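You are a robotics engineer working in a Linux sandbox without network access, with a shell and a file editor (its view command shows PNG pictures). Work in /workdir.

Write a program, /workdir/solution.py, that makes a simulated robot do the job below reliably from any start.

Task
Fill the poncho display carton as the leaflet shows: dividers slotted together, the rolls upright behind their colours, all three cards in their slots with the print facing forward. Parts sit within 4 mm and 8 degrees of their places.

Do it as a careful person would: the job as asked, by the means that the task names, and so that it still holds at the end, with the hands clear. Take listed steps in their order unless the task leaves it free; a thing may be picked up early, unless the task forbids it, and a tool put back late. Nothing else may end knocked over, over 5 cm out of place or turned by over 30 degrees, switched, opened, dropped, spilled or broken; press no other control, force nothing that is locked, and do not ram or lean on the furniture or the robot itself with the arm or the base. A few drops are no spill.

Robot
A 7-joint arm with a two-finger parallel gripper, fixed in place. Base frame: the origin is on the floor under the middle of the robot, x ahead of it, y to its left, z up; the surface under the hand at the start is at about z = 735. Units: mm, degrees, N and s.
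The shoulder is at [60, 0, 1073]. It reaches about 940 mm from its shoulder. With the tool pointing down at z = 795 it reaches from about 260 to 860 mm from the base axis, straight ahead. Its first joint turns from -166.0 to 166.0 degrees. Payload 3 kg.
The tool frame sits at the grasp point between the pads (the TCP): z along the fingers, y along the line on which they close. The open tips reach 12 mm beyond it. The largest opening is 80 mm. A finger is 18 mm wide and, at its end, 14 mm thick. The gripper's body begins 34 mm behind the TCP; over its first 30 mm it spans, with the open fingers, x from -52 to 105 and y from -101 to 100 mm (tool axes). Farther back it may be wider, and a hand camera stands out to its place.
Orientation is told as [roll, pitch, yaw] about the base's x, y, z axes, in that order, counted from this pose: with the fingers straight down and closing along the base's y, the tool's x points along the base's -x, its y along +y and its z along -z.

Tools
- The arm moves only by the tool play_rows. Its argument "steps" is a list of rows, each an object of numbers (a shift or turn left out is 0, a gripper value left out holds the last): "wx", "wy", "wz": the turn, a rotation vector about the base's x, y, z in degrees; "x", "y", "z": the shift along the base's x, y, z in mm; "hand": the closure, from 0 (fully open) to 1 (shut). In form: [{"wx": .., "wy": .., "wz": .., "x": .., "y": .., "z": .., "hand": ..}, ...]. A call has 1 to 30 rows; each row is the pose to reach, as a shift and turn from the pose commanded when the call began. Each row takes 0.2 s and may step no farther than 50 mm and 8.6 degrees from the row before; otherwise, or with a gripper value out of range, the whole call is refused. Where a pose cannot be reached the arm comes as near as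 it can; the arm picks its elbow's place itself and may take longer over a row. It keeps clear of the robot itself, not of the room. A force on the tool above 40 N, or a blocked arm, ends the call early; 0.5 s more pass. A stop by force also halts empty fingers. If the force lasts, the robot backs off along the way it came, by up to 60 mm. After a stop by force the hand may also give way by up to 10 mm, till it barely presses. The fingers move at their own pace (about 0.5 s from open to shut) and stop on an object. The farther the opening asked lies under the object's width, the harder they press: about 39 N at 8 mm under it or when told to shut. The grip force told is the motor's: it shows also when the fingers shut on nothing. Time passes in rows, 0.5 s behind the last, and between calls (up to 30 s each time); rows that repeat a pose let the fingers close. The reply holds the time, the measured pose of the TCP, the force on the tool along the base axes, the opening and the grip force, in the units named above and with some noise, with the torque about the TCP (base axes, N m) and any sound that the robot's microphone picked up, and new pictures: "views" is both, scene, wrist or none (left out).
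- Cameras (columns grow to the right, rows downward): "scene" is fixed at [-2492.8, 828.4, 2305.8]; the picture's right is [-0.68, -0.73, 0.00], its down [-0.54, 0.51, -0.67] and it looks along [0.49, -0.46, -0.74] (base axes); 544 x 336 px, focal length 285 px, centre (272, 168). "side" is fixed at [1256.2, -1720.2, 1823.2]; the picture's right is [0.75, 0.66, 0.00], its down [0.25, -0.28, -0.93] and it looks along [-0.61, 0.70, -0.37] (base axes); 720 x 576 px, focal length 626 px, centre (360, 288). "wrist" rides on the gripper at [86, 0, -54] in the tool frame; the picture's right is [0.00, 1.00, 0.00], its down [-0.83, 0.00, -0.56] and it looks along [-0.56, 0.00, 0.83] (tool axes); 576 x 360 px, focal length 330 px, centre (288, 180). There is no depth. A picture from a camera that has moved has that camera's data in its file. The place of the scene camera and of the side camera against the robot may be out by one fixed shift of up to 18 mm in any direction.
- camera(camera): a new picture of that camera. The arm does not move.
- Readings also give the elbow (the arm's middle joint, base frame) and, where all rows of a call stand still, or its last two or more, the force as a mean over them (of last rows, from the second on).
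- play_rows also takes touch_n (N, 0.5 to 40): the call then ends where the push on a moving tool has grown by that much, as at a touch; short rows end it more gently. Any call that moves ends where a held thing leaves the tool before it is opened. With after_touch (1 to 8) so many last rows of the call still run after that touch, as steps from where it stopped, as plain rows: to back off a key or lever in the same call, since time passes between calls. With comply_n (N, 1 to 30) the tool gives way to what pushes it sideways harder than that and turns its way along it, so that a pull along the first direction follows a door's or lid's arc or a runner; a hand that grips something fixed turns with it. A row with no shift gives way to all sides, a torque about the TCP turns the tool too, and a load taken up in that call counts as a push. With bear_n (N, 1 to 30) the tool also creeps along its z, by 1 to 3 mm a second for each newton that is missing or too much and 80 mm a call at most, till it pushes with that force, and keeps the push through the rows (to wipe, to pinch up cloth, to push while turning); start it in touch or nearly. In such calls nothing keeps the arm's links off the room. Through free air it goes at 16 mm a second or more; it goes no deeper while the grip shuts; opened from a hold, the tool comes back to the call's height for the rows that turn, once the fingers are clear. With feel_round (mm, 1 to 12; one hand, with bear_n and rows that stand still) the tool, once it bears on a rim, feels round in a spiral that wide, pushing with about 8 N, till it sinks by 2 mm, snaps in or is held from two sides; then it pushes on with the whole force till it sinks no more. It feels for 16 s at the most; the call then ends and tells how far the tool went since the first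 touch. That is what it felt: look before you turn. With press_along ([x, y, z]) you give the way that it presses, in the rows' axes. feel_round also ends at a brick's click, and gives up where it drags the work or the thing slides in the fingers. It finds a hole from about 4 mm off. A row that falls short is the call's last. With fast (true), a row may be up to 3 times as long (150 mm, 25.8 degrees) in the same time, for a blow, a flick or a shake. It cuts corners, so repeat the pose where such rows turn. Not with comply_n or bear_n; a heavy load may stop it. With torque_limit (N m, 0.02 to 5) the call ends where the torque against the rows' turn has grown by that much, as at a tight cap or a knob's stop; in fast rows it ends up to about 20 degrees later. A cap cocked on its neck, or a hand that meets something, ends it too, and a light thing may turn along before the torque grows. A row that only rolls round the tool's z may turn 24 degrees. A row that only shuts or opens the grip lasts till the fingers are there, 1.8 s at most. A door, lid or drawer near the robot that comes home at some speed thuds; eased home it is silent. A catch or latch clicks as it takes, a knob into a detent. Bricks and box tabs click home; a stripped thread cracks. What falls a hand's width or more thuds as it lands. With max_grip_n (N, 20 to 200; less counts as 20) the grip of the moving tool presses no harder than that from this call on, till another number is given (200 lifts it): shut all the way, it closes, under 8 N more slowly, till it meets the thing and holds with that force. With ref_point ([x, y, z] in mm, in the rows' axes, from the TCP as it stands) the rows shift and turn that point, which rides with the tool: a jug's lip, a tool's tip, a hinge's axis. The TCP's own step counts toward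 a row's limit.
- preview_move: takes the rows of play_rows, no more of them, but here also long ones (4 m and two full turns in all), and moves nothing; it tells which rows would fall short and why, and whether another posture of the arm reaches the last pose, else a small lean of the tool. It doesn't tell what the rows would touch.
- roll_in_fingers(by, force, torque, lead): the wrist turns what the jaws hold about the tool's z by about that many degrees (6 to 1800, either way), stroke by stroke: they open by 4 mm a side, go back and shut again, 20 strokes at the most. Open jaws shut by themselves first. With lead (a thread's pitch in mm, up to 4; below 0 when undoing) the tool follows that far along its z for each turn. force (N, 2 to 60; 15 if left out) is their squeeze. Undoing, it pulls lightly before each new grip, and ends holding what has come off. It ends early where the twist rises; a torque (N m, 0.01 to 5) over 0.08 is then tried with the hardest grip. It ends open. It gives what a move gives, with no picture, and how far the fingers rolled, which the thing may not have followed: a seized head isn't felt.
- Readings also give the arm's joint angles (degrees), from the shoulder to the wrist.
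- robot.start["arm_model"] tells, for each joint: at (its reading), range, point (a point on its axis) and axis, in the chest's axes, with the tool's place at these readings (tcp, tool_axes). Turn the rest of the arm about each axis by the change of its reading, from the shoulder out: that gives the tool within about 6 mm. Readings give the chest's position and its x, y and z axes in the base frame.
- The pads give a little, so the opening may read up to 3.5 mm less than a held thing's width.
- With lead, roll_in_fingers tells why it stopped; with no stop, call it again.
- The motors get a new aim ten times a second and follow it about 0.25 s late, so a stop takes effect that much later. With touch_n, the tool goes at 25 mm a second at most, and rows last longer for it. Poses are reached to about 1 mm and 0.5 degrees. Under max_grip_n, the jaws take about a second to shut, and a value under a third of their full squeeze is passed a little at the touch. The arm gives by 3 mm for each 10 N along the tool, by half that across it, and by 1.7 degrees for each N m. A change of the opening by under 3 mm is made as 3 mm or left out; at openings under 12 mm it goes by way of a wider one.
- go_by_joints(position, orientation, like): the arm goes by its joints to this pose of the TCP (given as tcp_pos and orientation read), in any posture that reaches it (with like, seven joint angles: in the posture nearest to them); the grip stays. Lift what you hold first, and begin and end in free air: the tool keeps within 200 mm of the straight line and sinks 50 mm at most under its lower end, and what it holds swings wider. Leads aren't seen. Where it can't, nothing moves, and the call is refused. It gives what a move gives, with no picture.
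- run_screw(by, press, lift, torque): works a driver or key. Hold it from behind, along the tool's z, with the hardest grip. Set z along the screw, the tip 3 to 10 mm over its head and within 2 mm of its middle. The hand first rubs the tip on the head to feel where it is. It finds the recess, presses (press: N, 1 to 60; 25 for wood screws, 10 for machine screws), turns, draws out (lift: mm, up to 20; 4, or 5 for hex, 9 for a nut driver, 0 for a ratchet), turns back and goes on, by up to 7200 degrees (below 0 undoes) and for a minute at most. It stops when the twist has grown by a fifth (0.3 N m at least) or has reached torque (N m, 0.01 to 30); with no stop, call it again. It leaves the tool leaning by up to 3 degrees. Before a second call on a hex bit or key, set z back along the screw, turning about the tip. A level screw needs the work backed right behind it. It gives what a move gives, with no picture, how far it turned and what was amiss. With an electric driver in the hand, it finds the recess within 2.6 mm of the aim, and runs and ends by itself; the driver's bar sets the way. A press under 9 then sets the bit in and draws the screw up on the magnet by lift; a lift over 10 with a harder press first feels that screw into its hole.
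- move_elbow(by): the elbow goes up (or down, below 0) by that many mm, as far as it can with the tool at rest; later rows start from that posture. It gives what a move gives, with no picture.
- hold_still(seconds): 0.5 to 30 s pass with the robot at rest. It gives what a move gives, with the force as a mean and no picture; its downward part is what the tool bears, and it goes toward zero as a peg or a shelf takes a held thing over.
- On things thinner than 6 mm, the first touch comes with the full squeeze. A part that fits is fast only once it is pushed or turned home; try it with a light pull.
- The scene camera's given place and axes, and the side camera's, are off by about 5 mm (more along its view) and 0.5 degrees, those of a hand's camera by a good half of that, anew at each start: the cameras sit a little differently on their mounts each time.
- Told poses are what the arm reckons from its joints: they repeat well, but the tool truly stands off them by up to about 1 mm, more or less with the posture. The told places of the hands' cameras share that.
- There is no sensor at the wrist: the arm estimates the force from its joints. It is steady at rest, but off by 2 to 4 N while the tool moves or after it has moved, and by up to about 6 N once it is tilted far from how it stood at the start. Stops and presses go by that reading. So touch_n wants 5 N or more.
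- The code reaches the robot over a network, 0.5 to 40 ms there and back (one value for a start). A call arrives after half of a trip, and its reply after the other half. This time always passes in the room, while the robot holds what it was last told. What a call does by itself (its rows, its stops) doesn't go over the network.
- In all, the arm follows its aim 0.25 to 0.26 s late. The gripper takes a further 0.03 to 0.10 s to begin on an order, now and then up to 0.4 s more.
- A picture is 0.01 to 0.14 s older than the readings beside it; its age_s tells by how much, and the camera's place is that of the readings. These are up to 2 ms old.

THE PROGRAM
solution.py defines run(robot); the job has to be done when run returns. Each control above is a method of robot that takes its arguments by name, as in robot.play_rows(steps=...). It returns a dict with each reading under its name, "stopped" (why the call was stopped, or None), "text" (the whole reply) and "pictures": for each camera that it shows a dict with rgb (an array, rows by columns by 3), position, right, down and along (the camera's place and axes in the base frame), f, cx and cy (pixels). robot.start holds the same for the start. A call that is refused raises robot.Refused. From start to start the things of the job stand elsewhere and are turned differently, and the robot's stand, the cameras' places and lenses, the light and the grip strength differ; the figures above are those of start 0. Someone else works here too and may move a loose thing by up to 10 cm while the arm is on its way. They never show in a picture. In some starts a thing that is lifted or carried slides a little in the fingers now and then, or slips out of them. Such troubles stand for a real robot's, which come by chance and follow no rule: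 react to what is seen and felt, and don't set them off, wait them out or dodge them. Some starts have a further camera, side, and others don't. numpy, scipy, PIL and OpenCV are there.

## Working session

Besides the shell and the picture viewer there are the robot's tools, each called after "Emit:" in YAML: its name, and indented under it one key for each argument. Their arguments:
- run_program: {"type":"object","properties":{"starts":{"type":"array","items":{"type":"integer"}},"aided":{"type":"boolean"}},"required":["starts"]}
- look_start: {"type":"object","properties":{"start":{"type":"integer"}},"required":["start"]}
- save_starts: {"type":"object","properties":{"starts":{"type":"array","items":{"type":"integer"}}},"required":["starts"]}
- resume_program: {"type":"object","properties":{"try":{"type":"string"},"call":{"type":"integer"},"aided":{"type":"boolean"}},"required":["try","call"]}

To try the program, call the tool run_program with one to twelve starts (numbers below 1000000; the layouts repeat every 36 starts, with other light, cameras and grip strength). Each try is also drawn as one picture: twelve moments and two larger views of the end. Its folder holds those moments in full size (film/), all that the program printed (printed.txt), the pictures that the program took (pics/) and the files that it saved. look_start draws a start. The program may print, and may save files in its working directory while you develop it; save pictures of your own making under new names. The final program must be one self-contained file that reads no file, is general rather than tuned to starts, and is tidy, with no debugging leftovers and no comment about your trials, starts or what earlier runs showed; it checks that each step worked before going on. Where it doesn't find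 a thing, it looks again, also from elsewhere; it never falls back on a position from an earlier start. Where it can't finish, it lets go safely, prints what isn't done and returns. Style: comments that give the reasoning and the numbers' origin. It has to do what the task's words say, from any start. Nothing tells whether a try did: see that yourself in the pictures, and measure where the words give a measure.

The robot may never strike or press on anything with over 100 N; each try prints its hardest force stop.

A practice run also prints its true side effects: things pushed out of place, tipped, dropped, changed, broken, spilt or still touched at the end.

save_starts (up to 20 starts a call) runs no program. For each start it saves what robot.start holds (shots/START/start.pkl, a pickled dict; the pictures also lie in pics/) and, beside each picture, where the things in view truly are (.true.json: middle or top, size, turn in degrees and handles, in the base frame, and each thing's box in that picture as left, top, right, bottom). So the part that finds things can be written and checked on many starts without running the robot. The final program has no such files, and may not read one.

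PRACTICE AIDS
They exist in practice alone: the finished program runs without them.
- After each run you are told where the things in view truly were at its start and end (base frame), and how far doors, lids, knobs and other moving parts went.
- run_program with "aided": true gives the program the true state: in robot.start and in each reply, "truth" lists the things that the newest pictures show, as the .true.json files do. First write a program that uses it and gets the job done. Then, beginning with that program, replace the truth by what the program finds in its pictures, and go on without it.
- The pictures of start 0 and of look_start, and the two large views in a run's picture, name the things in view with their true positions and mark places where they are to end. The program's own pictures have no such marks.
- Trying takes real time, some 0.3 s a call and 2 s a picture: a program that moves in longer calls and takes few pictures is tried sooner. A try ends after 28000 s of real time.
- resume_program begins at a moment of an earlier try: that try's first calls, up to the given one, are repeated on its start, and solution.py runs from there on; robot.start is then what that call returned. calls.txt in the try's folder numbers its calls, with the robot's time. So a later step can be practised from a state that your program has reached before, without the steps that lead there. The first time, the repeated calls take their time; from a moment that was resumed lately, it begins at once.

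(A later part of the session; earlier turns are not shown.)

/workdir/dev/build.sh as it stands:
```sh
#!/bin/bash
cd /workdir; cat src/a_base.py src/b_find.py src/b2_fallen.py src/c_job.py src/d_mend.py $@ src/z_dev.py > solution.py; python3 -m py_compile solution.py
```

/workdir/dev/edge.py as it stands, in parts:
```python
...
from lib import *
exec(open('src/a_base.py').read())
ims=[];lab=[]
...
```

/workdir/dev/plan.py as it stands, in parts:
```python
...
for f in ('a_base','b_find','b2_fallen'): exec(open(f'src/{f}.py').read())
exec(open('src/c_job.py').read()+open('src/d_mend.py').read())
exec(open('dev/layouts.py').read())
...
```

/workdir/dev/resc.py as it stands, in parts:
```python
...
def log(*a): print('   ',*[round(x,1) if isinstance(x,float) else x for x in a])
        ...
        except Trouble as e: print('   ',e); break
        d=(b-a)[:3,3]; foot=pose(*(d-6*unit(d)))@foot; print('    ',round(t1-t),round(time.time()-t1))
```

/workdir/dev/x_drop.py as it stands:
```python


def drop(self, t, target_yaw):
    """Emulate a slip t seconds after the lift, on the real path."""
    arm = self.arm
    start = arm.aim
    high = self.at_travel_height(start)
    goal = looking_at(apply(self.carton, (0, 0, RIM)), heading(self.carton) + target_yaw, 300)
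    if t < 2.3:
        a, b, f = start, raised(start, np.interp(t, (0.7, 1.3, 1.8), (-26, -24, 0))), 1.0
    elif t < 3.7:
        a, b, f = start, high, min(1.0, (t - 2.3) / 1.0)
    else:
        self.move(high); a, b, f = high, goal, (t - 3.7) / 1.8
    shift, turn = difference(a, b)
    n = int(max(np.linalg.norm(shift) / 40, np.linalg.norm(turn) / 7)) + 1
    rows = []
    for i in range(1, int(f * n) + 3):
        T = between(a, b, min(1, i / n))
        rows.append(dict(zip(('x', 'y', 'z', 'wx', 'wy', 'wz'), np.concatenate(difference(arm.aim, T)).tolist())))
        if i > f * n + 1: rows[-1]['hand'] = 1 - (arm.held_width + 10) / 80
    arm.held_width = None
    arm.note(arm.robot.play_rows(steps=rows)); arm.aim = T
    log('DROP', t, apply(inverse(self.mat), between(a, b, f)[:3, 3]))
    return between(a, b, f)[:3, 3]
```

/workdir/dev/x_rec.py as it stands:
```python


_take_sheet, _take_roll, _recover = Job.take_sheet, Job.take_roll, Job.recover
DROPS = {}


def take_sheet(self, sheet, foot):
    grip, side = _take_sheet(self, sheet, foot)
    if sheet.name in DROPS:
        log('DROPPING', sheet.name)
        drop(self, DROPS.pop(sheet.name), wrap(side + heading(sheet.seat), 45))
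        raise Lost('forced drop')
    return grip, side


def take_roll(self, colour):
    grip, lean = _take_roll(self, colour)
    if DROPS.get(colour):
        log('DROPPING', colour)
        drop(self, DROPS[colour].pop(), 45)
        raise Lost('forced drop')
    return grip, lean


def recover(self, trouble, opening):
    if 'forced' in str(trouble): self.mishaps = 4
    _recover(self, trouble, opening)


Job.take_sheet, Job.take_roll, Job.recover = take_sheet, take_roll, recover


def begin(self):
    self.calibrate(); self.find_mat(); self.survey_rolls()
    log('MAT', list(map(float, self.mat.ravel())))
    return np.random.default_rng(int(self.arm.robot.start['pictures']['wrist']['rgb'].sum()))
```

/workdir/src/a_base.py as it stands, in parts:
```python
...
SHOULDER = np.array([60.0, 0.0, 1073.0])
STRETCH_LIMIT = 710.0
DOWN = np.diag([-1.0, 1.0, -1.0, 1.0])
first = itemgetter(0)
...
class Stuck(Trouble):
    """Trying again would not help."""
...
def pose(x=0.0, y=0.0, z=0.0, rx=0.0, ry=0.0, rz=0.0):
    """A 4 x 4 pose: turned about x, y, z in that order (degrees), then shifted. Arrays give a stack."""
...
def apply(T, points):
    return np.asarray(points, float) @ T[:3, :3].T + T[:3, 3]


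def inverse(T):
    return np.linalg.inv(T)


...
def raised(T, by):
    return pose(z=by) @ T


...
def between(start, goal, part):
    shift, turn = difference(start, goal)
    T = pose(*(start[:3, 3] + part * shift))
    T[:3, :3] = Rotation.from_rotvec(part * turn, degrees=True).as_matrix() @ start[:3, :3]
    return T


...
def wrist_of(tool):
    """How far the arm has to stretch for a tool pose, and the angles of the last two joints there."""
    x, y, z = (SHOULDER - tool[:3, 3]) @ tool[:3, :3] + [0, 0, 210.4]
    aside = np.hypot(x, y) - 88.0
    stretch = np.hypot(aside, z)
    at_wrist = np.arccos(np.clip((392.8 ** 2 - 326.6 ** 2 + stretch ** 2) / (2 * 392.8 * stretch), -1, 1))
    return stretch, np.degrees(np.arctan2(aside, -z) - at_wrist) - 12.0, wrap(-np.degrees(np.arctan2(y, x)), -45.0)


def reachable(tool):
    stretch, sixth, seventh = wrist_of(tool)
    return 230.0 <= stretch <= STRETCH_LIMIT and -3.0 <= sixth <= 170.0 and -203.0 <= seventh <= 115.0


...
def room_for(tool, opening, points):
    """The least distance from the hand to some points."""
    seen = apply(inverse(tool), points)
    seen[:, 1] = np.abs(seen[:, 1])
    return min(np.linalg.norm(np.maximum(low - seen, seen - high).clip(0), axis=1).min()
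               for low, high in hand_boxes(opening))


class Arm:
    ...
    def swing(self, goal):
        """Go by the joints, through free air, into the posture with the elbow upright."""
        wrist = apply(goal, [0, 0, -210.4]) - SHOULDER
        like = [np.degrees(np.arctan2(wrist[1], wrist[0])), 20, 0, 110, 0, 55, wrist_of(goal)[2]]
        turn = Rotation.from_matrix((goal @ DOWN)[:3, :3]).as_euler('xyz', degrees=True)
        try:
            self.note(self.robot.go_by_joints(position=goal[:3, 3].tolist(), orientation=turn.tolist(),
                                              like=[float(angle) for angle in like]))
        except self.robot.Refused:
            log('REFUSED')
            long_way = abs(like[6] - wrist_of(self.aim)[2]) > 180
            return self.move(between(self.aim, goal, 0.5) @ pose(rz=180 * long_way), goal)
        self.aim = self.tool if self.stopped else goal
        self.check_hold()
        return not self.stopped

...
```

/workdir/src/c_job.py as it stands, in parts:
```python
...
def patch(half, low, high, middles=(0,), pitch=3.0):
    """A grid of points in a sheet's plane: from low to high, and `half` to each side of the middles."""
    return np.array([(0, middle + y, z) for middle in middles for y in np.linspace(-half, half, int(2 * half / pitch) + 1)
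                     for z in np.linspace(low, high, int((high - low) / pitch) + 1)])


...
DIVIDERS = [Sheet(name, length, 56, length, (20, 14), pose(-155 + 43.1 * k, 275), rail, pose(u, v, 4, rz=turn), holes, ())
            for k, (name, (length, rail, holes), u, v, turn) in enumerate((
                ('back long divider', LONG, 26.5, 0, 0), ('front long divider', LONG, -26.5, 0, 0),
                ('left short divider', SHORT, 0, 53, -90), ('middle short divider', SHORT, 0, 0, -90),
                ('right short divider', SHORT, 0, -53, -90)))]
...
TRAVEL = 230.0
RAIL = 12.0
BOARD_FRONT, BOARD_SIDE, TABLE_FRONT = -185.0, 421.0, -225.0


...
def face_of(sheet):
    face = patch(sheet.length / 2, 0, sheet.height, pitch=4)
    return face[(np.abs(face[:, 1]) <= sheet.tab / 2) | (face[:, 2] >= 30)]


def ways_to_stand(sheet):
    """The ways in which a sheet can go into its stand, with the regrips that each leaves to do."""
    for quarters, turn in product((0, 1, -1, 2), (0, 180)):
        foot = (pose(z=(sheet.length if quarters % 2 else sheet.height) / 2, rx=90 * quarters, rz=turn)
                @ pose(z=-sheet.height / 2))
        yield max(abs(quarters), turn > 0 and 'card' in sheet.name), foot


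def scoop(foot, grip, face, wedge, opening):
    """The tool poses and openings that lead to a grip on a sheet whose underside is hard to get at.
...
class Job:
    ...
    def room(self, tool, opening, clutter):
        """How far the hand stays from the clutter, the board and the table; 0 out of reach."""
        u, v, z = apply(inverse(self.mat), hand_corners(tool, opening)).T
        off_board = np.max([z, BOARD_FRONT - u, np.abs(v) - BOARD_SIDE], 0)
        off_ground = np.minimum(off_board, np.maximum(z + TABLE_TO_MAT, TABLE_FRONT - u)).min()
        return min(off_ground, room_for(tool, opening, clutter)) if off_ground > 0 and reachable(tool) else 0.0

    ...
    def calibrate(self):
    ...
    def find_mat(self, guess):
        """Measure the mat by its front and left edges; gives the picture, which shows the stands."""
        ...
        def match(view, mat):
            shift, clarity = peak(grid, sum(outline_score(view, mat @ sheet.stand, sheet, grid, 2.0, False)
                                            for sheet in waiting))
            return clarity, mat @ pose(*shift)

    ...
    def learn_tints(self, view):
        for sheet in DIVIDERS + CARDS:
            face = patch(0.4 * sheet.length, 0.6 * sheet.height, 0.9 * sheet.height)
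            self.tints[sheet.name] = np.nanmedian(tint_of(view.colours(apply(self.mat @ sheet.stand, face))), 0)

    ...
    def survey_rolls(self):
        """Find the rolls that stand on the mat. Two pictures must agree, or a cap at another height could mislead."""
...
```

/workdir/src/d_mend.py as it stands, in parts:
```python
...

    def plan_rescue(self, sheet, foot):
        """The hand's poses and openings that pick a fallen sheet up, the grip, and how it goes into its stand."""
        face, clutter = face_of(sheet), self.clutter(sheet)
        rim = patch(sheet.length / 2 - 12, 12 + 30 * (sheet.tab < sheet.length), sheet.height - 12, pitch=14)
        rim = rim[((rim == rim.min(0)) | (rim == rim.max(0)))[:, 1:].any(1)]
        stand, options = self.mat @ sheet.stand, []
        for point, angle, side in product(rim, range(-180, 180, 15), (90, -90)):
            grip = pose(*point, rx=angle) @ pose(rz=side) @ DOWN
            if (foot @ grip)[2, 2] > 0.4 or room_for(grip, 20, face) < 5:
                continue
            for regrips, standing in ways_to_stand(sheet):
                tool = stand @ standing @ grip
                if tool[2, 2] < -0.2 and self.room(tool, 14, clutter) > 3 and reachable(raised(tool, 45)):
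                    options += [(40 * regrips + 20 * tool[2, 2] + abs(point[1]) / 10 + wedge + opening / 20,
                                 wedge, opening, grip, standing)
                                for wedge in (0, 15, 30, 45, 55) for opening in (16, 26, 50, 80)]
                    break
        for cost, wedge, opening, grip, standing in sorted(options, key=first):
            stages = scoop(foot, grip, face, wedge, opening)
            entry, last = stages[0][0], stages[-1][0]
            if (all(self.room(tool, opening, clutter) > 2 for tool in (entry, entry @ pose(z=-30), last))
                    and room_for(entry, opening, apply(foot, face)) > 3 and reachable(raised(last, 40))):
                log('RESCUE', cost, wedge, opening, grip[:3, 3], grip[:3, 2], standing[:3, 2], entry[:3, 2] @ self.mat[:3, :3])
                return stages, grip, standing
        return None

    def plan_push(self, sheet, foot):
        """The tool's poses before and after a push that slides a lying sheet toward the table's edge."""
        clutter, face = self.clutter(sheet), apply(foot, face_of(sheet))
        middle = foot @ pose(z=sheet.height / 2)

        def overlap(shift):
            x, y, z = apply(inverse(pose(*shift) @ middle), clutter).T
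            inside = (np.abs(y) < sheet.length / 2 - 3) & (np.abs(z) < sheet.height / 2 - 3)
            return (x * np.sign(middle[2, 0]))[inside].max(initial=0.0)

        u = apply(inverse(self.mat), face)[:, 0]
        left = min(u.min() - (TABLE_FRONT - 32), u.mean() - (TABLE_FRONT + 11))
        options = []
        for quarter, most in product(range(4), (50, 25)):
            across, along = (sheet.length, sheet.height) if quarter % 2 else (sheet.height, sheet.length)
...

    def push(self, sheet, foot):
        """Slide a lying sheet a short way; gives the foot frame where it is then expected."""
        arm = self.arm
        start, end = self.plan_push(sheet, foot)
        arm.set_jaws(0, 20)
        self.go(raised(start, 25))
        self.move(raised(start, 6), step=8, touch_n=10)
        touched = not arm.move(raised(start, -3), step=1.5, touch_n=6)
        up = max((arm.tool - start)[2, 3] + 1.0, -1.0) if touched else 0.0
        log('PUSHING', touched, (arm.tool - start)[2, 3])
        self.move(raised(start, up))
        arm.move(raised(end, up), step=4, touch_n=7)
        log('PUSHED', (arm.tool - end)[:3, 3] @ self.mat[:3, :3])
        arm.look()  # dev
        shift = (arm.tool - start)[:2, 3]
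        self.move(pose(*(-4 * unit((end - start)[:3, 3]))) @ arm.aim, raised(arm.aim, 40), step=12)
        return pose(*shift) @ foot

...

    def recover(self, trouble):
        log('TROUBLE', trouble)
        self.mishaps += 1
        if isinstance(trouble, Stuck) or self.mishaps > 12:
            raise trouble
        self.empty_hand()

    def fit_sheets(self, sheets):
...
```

```bash
cd /workdir; python3 - <<'E'
p='src/a_base.py'; s=open(p).read()
s=s.replace('''    return 230.0 <= stretch <= STRETCH_LIMIT and -3.0 <= sixth <= 170.0 and -203.0 <= seventh <= 115.0
''','''    off_base = np.hypot(*apply(tool, WRIST_IN_TOOL)[:2]) > 240.0
    return off_base and 230.0 <= stretch <= STRETCH_LIMIT and -3.0 <= sixth <= 170.0 and -203.0 <= seventh <= 115.0
''')
s=s.replace("STRETCH_LIMIT = 710.0\n","WRIST_IN_TOOL = np.array([0.0, 0.0, -210.4])\nSTRETCH_LIMIT = 710.0\n")
s=s.replace("@ tool[:3, :3] + [0, 0, 210.4]","@ tool[:3, :3] - WRIST_IN_TOOL").replace("apply(goal, [0, 0, -210.4])","apply(goal, WRIST_IN_TOOL)")
open(p,'w').write(s)

p='src/d_mend.py'; s=open(p).read()
a=s.index('    def plan_rescue'); b=s.index('    def push(self')
s=s[:a]+'''    def plan_rescue(self, sheet, foot):
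        """The hand's poses and openings that pick a fallen sheet up, the grip, and how it goes into its stand."""
        face, clutter = face_of(sheet), self.clutter(sheet)
        stand, options = self.mat @ sheet.stand, []
        for depth in (12, 5):
            rim = patch(sheet.length / 2 - depth, depth + 30 * (sheet.tab < sheet.length), sheet.height - depth, pitch=14)
            rim = rim[((rim == rim.min(0)) | (rim == rim.max(0)))[:, 1:].any(1)]
            for point, angle, side in product(rim, range(-180, 180, 15), (90, -90)):
                grip = pose(*point, rx=angle) @ pose(rz=side) @ DOWN
                if (foot @ grip)[2, 2] > 0.4 or room_for(grip, 20, face) < 5:
                    continue
                for regrips, standing in ways_to_stand(sheet):
                    tool = stand @ standing @ grip
                    if tool[2, 2] < -0.2 and self.room(tool, 14, clutter) > 3 and reachable(raised(tool, 45)):
                        cost = 40 * regrips + 20 * tool[2, 2] + abs(point[1]) / 10 - 3 * depth
                        options += [(cost + wedge + opening / 20, wedge, opening, grip, standing)
                                    for wedge in (0, 15, 30, 45, 55) for opening in (16, 26, 50, 80)]
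                        break
        for cost, wedge, opening, grip, standing in sorted(options, key=first):
            stages = scoop(foot, grip, face, wedge, opening)
            entry, last = stages[0][0], stages[-1][0]
            if (all(self.room(tool, opening, clutter) > 2 for tool in (entry, entry @ pose(z=-30), last))
                    and room_for(entry, opening, apply(foot, face)) > 3 and reachable(raised(last, 40))):
                log('RESCUE', cost, wedge, opening, grip[:3, 3], grip[:3, 2], standing[:3, 2], entry[:3, 2] @ self.mat[:3, :3])
                return stages, grip, standing
        return None

    def slides(self, sheet, foot, clutter):
        """The ways in which a lying sheet can slide: what each gains, the frame on the edge to push, and the shift."""
        middle = foot @ pose(z=sheet.height / 2)
        u, v, _ = apply(inverse(self.mat) @ foot, face_of(sheet)).T
        left = min(u.min() - (TABLE_FRONT - 32), u.mean() - (TABLE_FRONT + 11))
        wanted = self.mat[:3, :2] @ (-1, np.clip((LANE - v.mean()) / 200, -0.3, 0.3))

        def overlap(shift):
            x, y, z = apply(inverse(pose(*shift) @ middle), clutter).T
            inside = (np.abs(y) < sheet.length / 2 - 3) & (np.abs(z) < sheet.height / 2 - 3)
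            return (x * np.sign(middle[2, 0]))[inside].max(initial=0.0)

        for quarter, skew, most in product(range(4), (0, -17, 17, -34, 34), (50, 25)):
            across, along = ((sheet.height, sheet.length), (sheet.length, sheet.height), (sheet.height, sheet.tab),
                             (sheet.length, sheet.height))[quarter]
            side = middle @ pose(rx=90 * quarter) @ pose(z=across / 2)
            inward = np.degrees(np.arctan2(-side[1, 2], -side[0, 2]))
            way = pose(rz=inward + skew)[:3, 0]
            shift = way * min(most, left / max(-way @ self.mat[:3, 0], 0.1))
            if abs(side[2, 2]) < 0.7 and shift @ wanted > 3 and overlap(shift) < overlap(0 * way) + 1.5:
                in_line = (way @ side[:3, 1]) / (way @ side[:3, 2]) * across / 2
                for offset in np.array((0, -0.3, 0.3, -0.6, 0.6, -0.8, 0.8, -0.95, 0.95)) * along / 2:
                    gain = shift @ wanted * 0.5 ** (abs(offset - in_line) / 50 + abs(skew) / 100)
                    yield gain, pose(*apply(side, (0, offset, 0)), rz=inward), shift

    def plan_push(self, sheet, foot):
        """The tool's poses before and after a push that brings a lying sheet nearer to the table's edge."""
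        clutter, face = self.clutter(sheet), apply(foot, face_of(sheet))
        hands = []
        for aside, ahead, yaw in product((0, -10, 10, -20, 20, -35, 35), (0, 15, 30), (0, 90, 180, 270)):
            front, flank = (14, 9) if yaw % 180 else (9, 14)
            hands.append((1 - (abs(aside) + ahead) / 200,
                          pose(rx=aside, ry=ahead) @ pose(-front, np.sign(aside) * flank, 12, rz=yaw) @ DOWN))
        options = [(gain * ease, edge, hand, shift) for gain, edge, shift in self.slides(sheet, foot, clutter)
                   for ease, hand in hands]
        for gain, edge, hand, shift in sorted(options, key=first, reverse=True):
            start, end = edge @ pose(-5) @ hand, pose(*shift) @ edge @ hand
            path = start, end, between(start, end, 0.5)
            lowest = None
            for up in np.arange(2.0, -7.1, -0.5):
                if not all(self.room(raised(tool, up), 0, clutter) > 0.3 for tool in path):
                    break
                lowest = up
            if lowest is not None and room_for(raised(start, lowest), 0, face) > 3 and reachable(raised(start, 40)):
                log('PUSH', gain, lowest, *(inverse(self.mat) @ start)[:3, [3, 2, 1]].T, shift @ self.mat[:3, :3])
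                return raised(start, lowest), raised(end, lowest)
        raise Stuck(f'the {sheet.name} lies where the fingers can neither get under it nor push it')

'''+s[b:]
open(p,'w').write(s)
p='src/c_job.py'; s=open(p).read()
s=s.replace("RAIL = 12.0\n","RAIL = 12.0\nLANE = 160.0\n")
open(p,'w').write(s)
E
sed -i 's/d-6\*unit/d-5*unit/' dev/resc.py
export OMP_NUM_THREADS=1; python3 dev/resc.py 0 1 2 3 4 5 > /tmp/f1.txt 2>&1 & python3 dev/resc.py 6 7 8 9 10 11 12 > /tmp/f2.txt 2>&1; wait; cat /tmp/f1.txt /tmp/f2.txt | grep -v "^     [0-9 ]*$" | tr -s ' ' | cut -c1-110; grep -h "^     [0-9 ]*$" /tmp/f1.txt /tmp/f2.txt | tr -s ' \n' ' '
```

```text
0 567 front long divider
 at [-141. 273.4]
 PUSH 50.0 0.5 [-99. 273.4 24. ] [ 0. 0. -1.] [ 0. -1. 0.] [-50. -0. 0.]
 at [-191. 273.4]
 PUSH 23.3 -7.0 [-164.4 402.9 24. ] [ 0. 0. -1.] [0. 1. 0.] [-14.62 -47.82 0. ]
 at [-204.28 225.4 ]
 RESCUE 18.1 45 50 [ 0. 49.23 51. ] [ 0. -0.26 -0.97] [0. 0. 1.] [ 0.68 -0.18 -0.71]
1 667 right short divider
 at [-88. 144.]
 PUSH 38.4 1.0 [ 0.89 163.49 16.06] [ 0.08 -0.33 -0.94] [-0.21 0.92 -0.34] [-48.76 -11.06 0. ]
 at [-136.76 132.94]
 PUSH 34.0 0.5 [-42.18 149.93 14.35] [ 0.08 -0.33 -0.94] [-0.98 -0.22 -0. ] [-38.95 -8.83 0. ]
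 at [-175.71 124.11]
 RESCUE -6.0 0 16 [ 0. -65. 44.] [ 0. 0.87 -0.5 ] [0. 1. 0.] [ 0.96 -0.3 0. ]
2 617 left short divider
 at [-96. 184.]
 PUSH 33.8 -0.5 [-59.79 160.04 24.77] [ 0.22 -0.14 -0.97] [-0.81 0.53 -0.26] [-47.94 14.2 0. ]
 at [-143.36 199.41]
 PUSH 39.1 -6.0 [-71.94 266.63 30.58] [ 0. 0. -1.] [0.55 0.83 0. ] [-38.6 -31.78 0. ]
 at [-180.94 166.74]
 RESCUE -11.3 15 16 [ 0. -72. 51.] [ 0. -0.26 -0.97] [0. 0. 1.] [ 0.66 -0.7 -0.29]
3 717 left short divider
 at [-170.5 75.5]
 PUSH 22.4 1.0 [-140.56 50.47 18.59] [ 0.34 -0.4 -0.85] [-0.75 0.43 -0.5 ] [-23.86 13.71 0. ]
 at [-194.36 89.21]
 RESCUE -32.5 15 26 [ 0. -65. 44.] [ 0. -0.26 -0.97] [0. 0. 1.] [ 0.68 -0.68 -0.26]
4 717 middle short divider
 at [-54.8 275. ]
 PUSH 50.0 1.5 [-12.8 275. 23. ] [ 0. 0. -1.] [0. 1. 0.] [-50. -0. 0.]
 at [-104.8 275. ]
 PUSH 50.0 1.5 [-62.8 275. 23. ] [ 0. 0. -1.] [ 0. -1. 0.] [-50. -0. 0.]
 at [-154.8 275. ]
 PUSH 50.0 1.5 [-112.8 275. 23. ] [ 0. 0. -1.] [ 0. -1. 0.] [-50. -0. 0.]
 at [-204.8 275. ]
 RESCUE 17.5 45 50 [ 0. 43.2 51. ] [ 0. -0.26 -0.97] [0. 0. 1.] [ 0.68 -0.18 -0.71]
5 567 left short divider
 at [-191. 275.]
 PUSH 25.7 -7.0 [-169.71 371. 19.95] [ 0. 0. -1.] [0. 1. 0.] [-14.62 -47.82 0. ]
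 at [-204.28 227. ]
 PUSH 17.1 -7.0 [-182.99 323. 19.95] [ 0. 0. -1.] [0. 1. 0.] [ -9.72 -31.78 0. ]
 at [-212.72 195.06]
 the left short divider lies where the fingers can neither get under it nor push it
6 717 left short divider
 at [-191. 275.]
 PUSH 25.7 -7.0 [-169.71 371. 19.95] [ 0. 0. -1.] [0. 1. 0.] [-14.62 -47.82 0. ]
 at [-204.28 227. ]
 PUSH 17.1 -7.0 [-182.99 323. 19.95] [ 0. 0. -1.] [0. 1. 0.] [ -9.72 -31.78 0. ]
 at [-212.72 195.06]
 the left short divider lies where the fingers can neither get under it nor push it
7 567 left short divider
 at [-213. 150.]
 RESCUE 4.2 30 26 [ 0. 72. 51.] [ 0. -0.26 -0.97] [0. 0. 1.] [ 0.84 -0.22 -0.5 ]
8 717 back long divider
 at [-213. 20.]
 RESCUE 26.1 45 50 [ 0. 77.37 51. ] [ 0. -0.71 -0.71] [0. 0. 1.] [ 0.5 -0.5 -0.71]
9 567 middle short divider
 at [-135. 20.]
 PUSH 15.3 1.0 [-143.4 -72.42 15.21] [-0. -0.26 -0.97] [ 0. 0.97 -0.26] [-14.62 47.82 0. ]
 at [-148.28 68. ]
 PUSH 18.6 0.5 [-148.28 -28. 12. ] [ 0. 0. -1.] [0. 1. 0.] [-14.62 47.82 0. ]
 at [-161.57 115.99]
 PUSH 41.2 2.0 [-124.03 106.94 17.85] [ 0.24 -0.34 -0.91] [ 0.09 0.94 -0.33] [-50. -0. 0.]
 at [-211.57 115.99]
 RESCUE 20.9 45 50 [ 0. 57.6 51. ] [ 0. -0.5 -0.87] [0. 0. 1.] [ 0.61 -0.35 -0.71]
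10 672 back long divider
 at [ 13.5 -45. ]
 PUSH 49.7 1.5 [ 60.49 -44.12 54.11] [ 0. 0. -1.] [1. 0.02 0. ] [-49.99 -0.94 0. ]
 at [-36.49 -45.94]
 PUSH 11.6 -7.0 [ -7.39 -163.33 91.7 ] [ 0. 0. -1.] [-1. -0.02 0. ] [-7.82 23.75 0. ]
 at [-43.09 -22.02]
 RESCUE 89.3 55 80 [ 0. -56.29 12. ] [ 0. -0.26 0.97] [ 0. 0. -1.] [-0.55 -0.43 -0.72]
11 667 ONE SIZE card
 at [-40. 160.]
 the ONE SIZE card lies where the fingers can neither get under it nor push it
12 667 header card
 at [-40. 270.]
 PUSH 44.6 0.5 [ 31.23 262.88 25.92] [ 0.26 -0.03 -0.97] [-0.1 -1. 0. ] [-49.75 4.98 0. ]
 at [-89.75 274.98]
 PUSH 48.3 0.5 [-15.12 267.51 24. ] [ 0. 0. -1.] [0.1 1. 0. ] [-49.75 4.98 0. ]
 at [-139.5 279.95]
 PUSH 44.5 0.5 [-64.88 272.49 24. ] [ 0. 0. -1.] [-0.1 -1. 0. ] [-45.85 4.59 0. ]
 at [-185.36 284.54]
 RESCUE -48.2 0 16 [ 0. -70. 110.] [ 0. 0. -1.] [0. 0. 1.] [ 1. -0.1 0. ]
 10 0 10 0 4 5 0 5 0 2 8 0 8 0 2 8 0 1 8 0 8 0 8 0 3 8 0 8 0 8 0 8 0 2 5 8 2 8 1 8 0 4 12 0 12 0 11 7 0 7 0 7 0 2 
```

```bash
cd /workdir; python3 - <<'E'
p='dev/x_rec.py'; s=open(p).read()
s=s.replace('''def recover(self, trouble, opening):
    if 'forced' in str(trouble): self.mishaps = 4
    _recover(self, trouble, opening)''','''def recover(self, trouble):
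    if 'forced' in str(trouble): self.mishaps = 8
    _recover(self, trouble)''')
s=s.replace("self.calibrate(); self.find_mat(); self.survey_rolls()","self.calibrate(); self.learn_tints(self.find_mat(self.carton)); self.survey_rolls()")
open(p,'w').write(s)
E
cat > dev/x_a.py <<'E'


def do(self):
    rng = begin(self)
    for k in rng.choice(5, 3, replace=False): DROPS[DIVIDERS[k].name] = rng.uniform(2.6, 4.7)
    self.fit_sheets(DIVIDERS)
Job.do = do
E
cat > dev/rec.py <<'E'
import sys,glob,re
# recovery story of runs
for d in [x for a in sys.argv[1:] for x in sorted(glob.glob(f'/workdir/runs/{a}*'),key=lambda x:int(x.split('start')[1]))]:
    try: L=open(d+'/log.txt').read().split('\n')
    except Exception: print(d,'no log'); continue
    out=[]; pic=''; call=''
    for l in L:
        if re.match(r'\d+ t=',l):
            call=l.split()[0]
            if 'PIC' in l: pic=l.split()[-1]
            if 'STOP' in l and 'touch' not in l.split('STOP')[1]: out.append(f"<{call} {l.split()[2].split('/')[-2:]} {l.split('STOP: ')[1][:50]}>")
            elif '|' in l and 'drop' not in l: out.append(f"<{call} {l.split('|',1)[1][:30]}>")
        elif l.startswith('## '):
            w=l[3:].split(); n=[float(x) for x in re.findall(r'-?\d+\.?\d*',l)]
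            f=lambda a:','.join(f'{x:.0f}' for x in a); g=lambda a:','.join(f'{x:.1f}'.replace('0.','.').replace('-.0','0').replace('.0','0' if abs(x)<.5 else '') for x in a)
            if w[0]=='DROPPING': out.append(f'\n  DROP {w[1][0]}{w[2][0] if len(w)>2 else ""}@{call}')
            elif w[0]=='FOUND': out.append(f'F{pic}({f(n[:3])}|{g(n[3:6])}|{g(n[6:9])}){n[9]:.2f}')
            elif w[0]=='PUSH': out.append(f'P@{call}({f(n[11:13])})')
            elif w[0]=='PUSHED':
                if max(map(abs,n[:2]))>2: out.append(f'short({f(n)})')
            elif w[0]=='RESCUE': out.append(f'R@{call}(w{n[1]:.0f} o{n[2]:.0f} g{f(n[4:6])} z{g(n[-3:])})')
            elif w[0] in('ENTRY','REACHED'):
                if max(map(abs,n))>1.5: out.append(f'{w[0]}({f(n)})')
            elif w[0]=='STAND': out.append(f'S{n[0]:.0f}:{n[1]:.0f}')
            elif w[0]=='levelled': out.append(f'L{n[0]:.0f}')
            elif w[0]=='seated': out.append(f'={w[1][0]}{w[1].split("_")[1][0]}{n[2]:.0f}')
            elif w[0]=='RAISE': out.append(f'RAISE@{call}({f(n[:2])})')
            elif w[0]=='placed': out.append('.' if abs(n[0])<3 else f'.{n[0]:.0f}')
            elif w[0]=='TROUBLE':
                if 'forced' not in l and 'not in its stand' not in l: out.append(f'T@{call}[{l[11:70]}]')
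            elif w[0] in('SCOOP','ROLL','MISSED','NOT','FINAL','REFUSED','CARTON','set','UNDONE'): out.append(l[3:40])
        elif l and not l.startswith(' ') and 'Traceback' not in l: out.append('!!'+l[-90:])
    print(d.split('/')[-1],call,' '.join(out))
E
dev/build.sh dev/x_drop.py dev/x_rec.py dev/x_a.py
```

```text
(no output)
```

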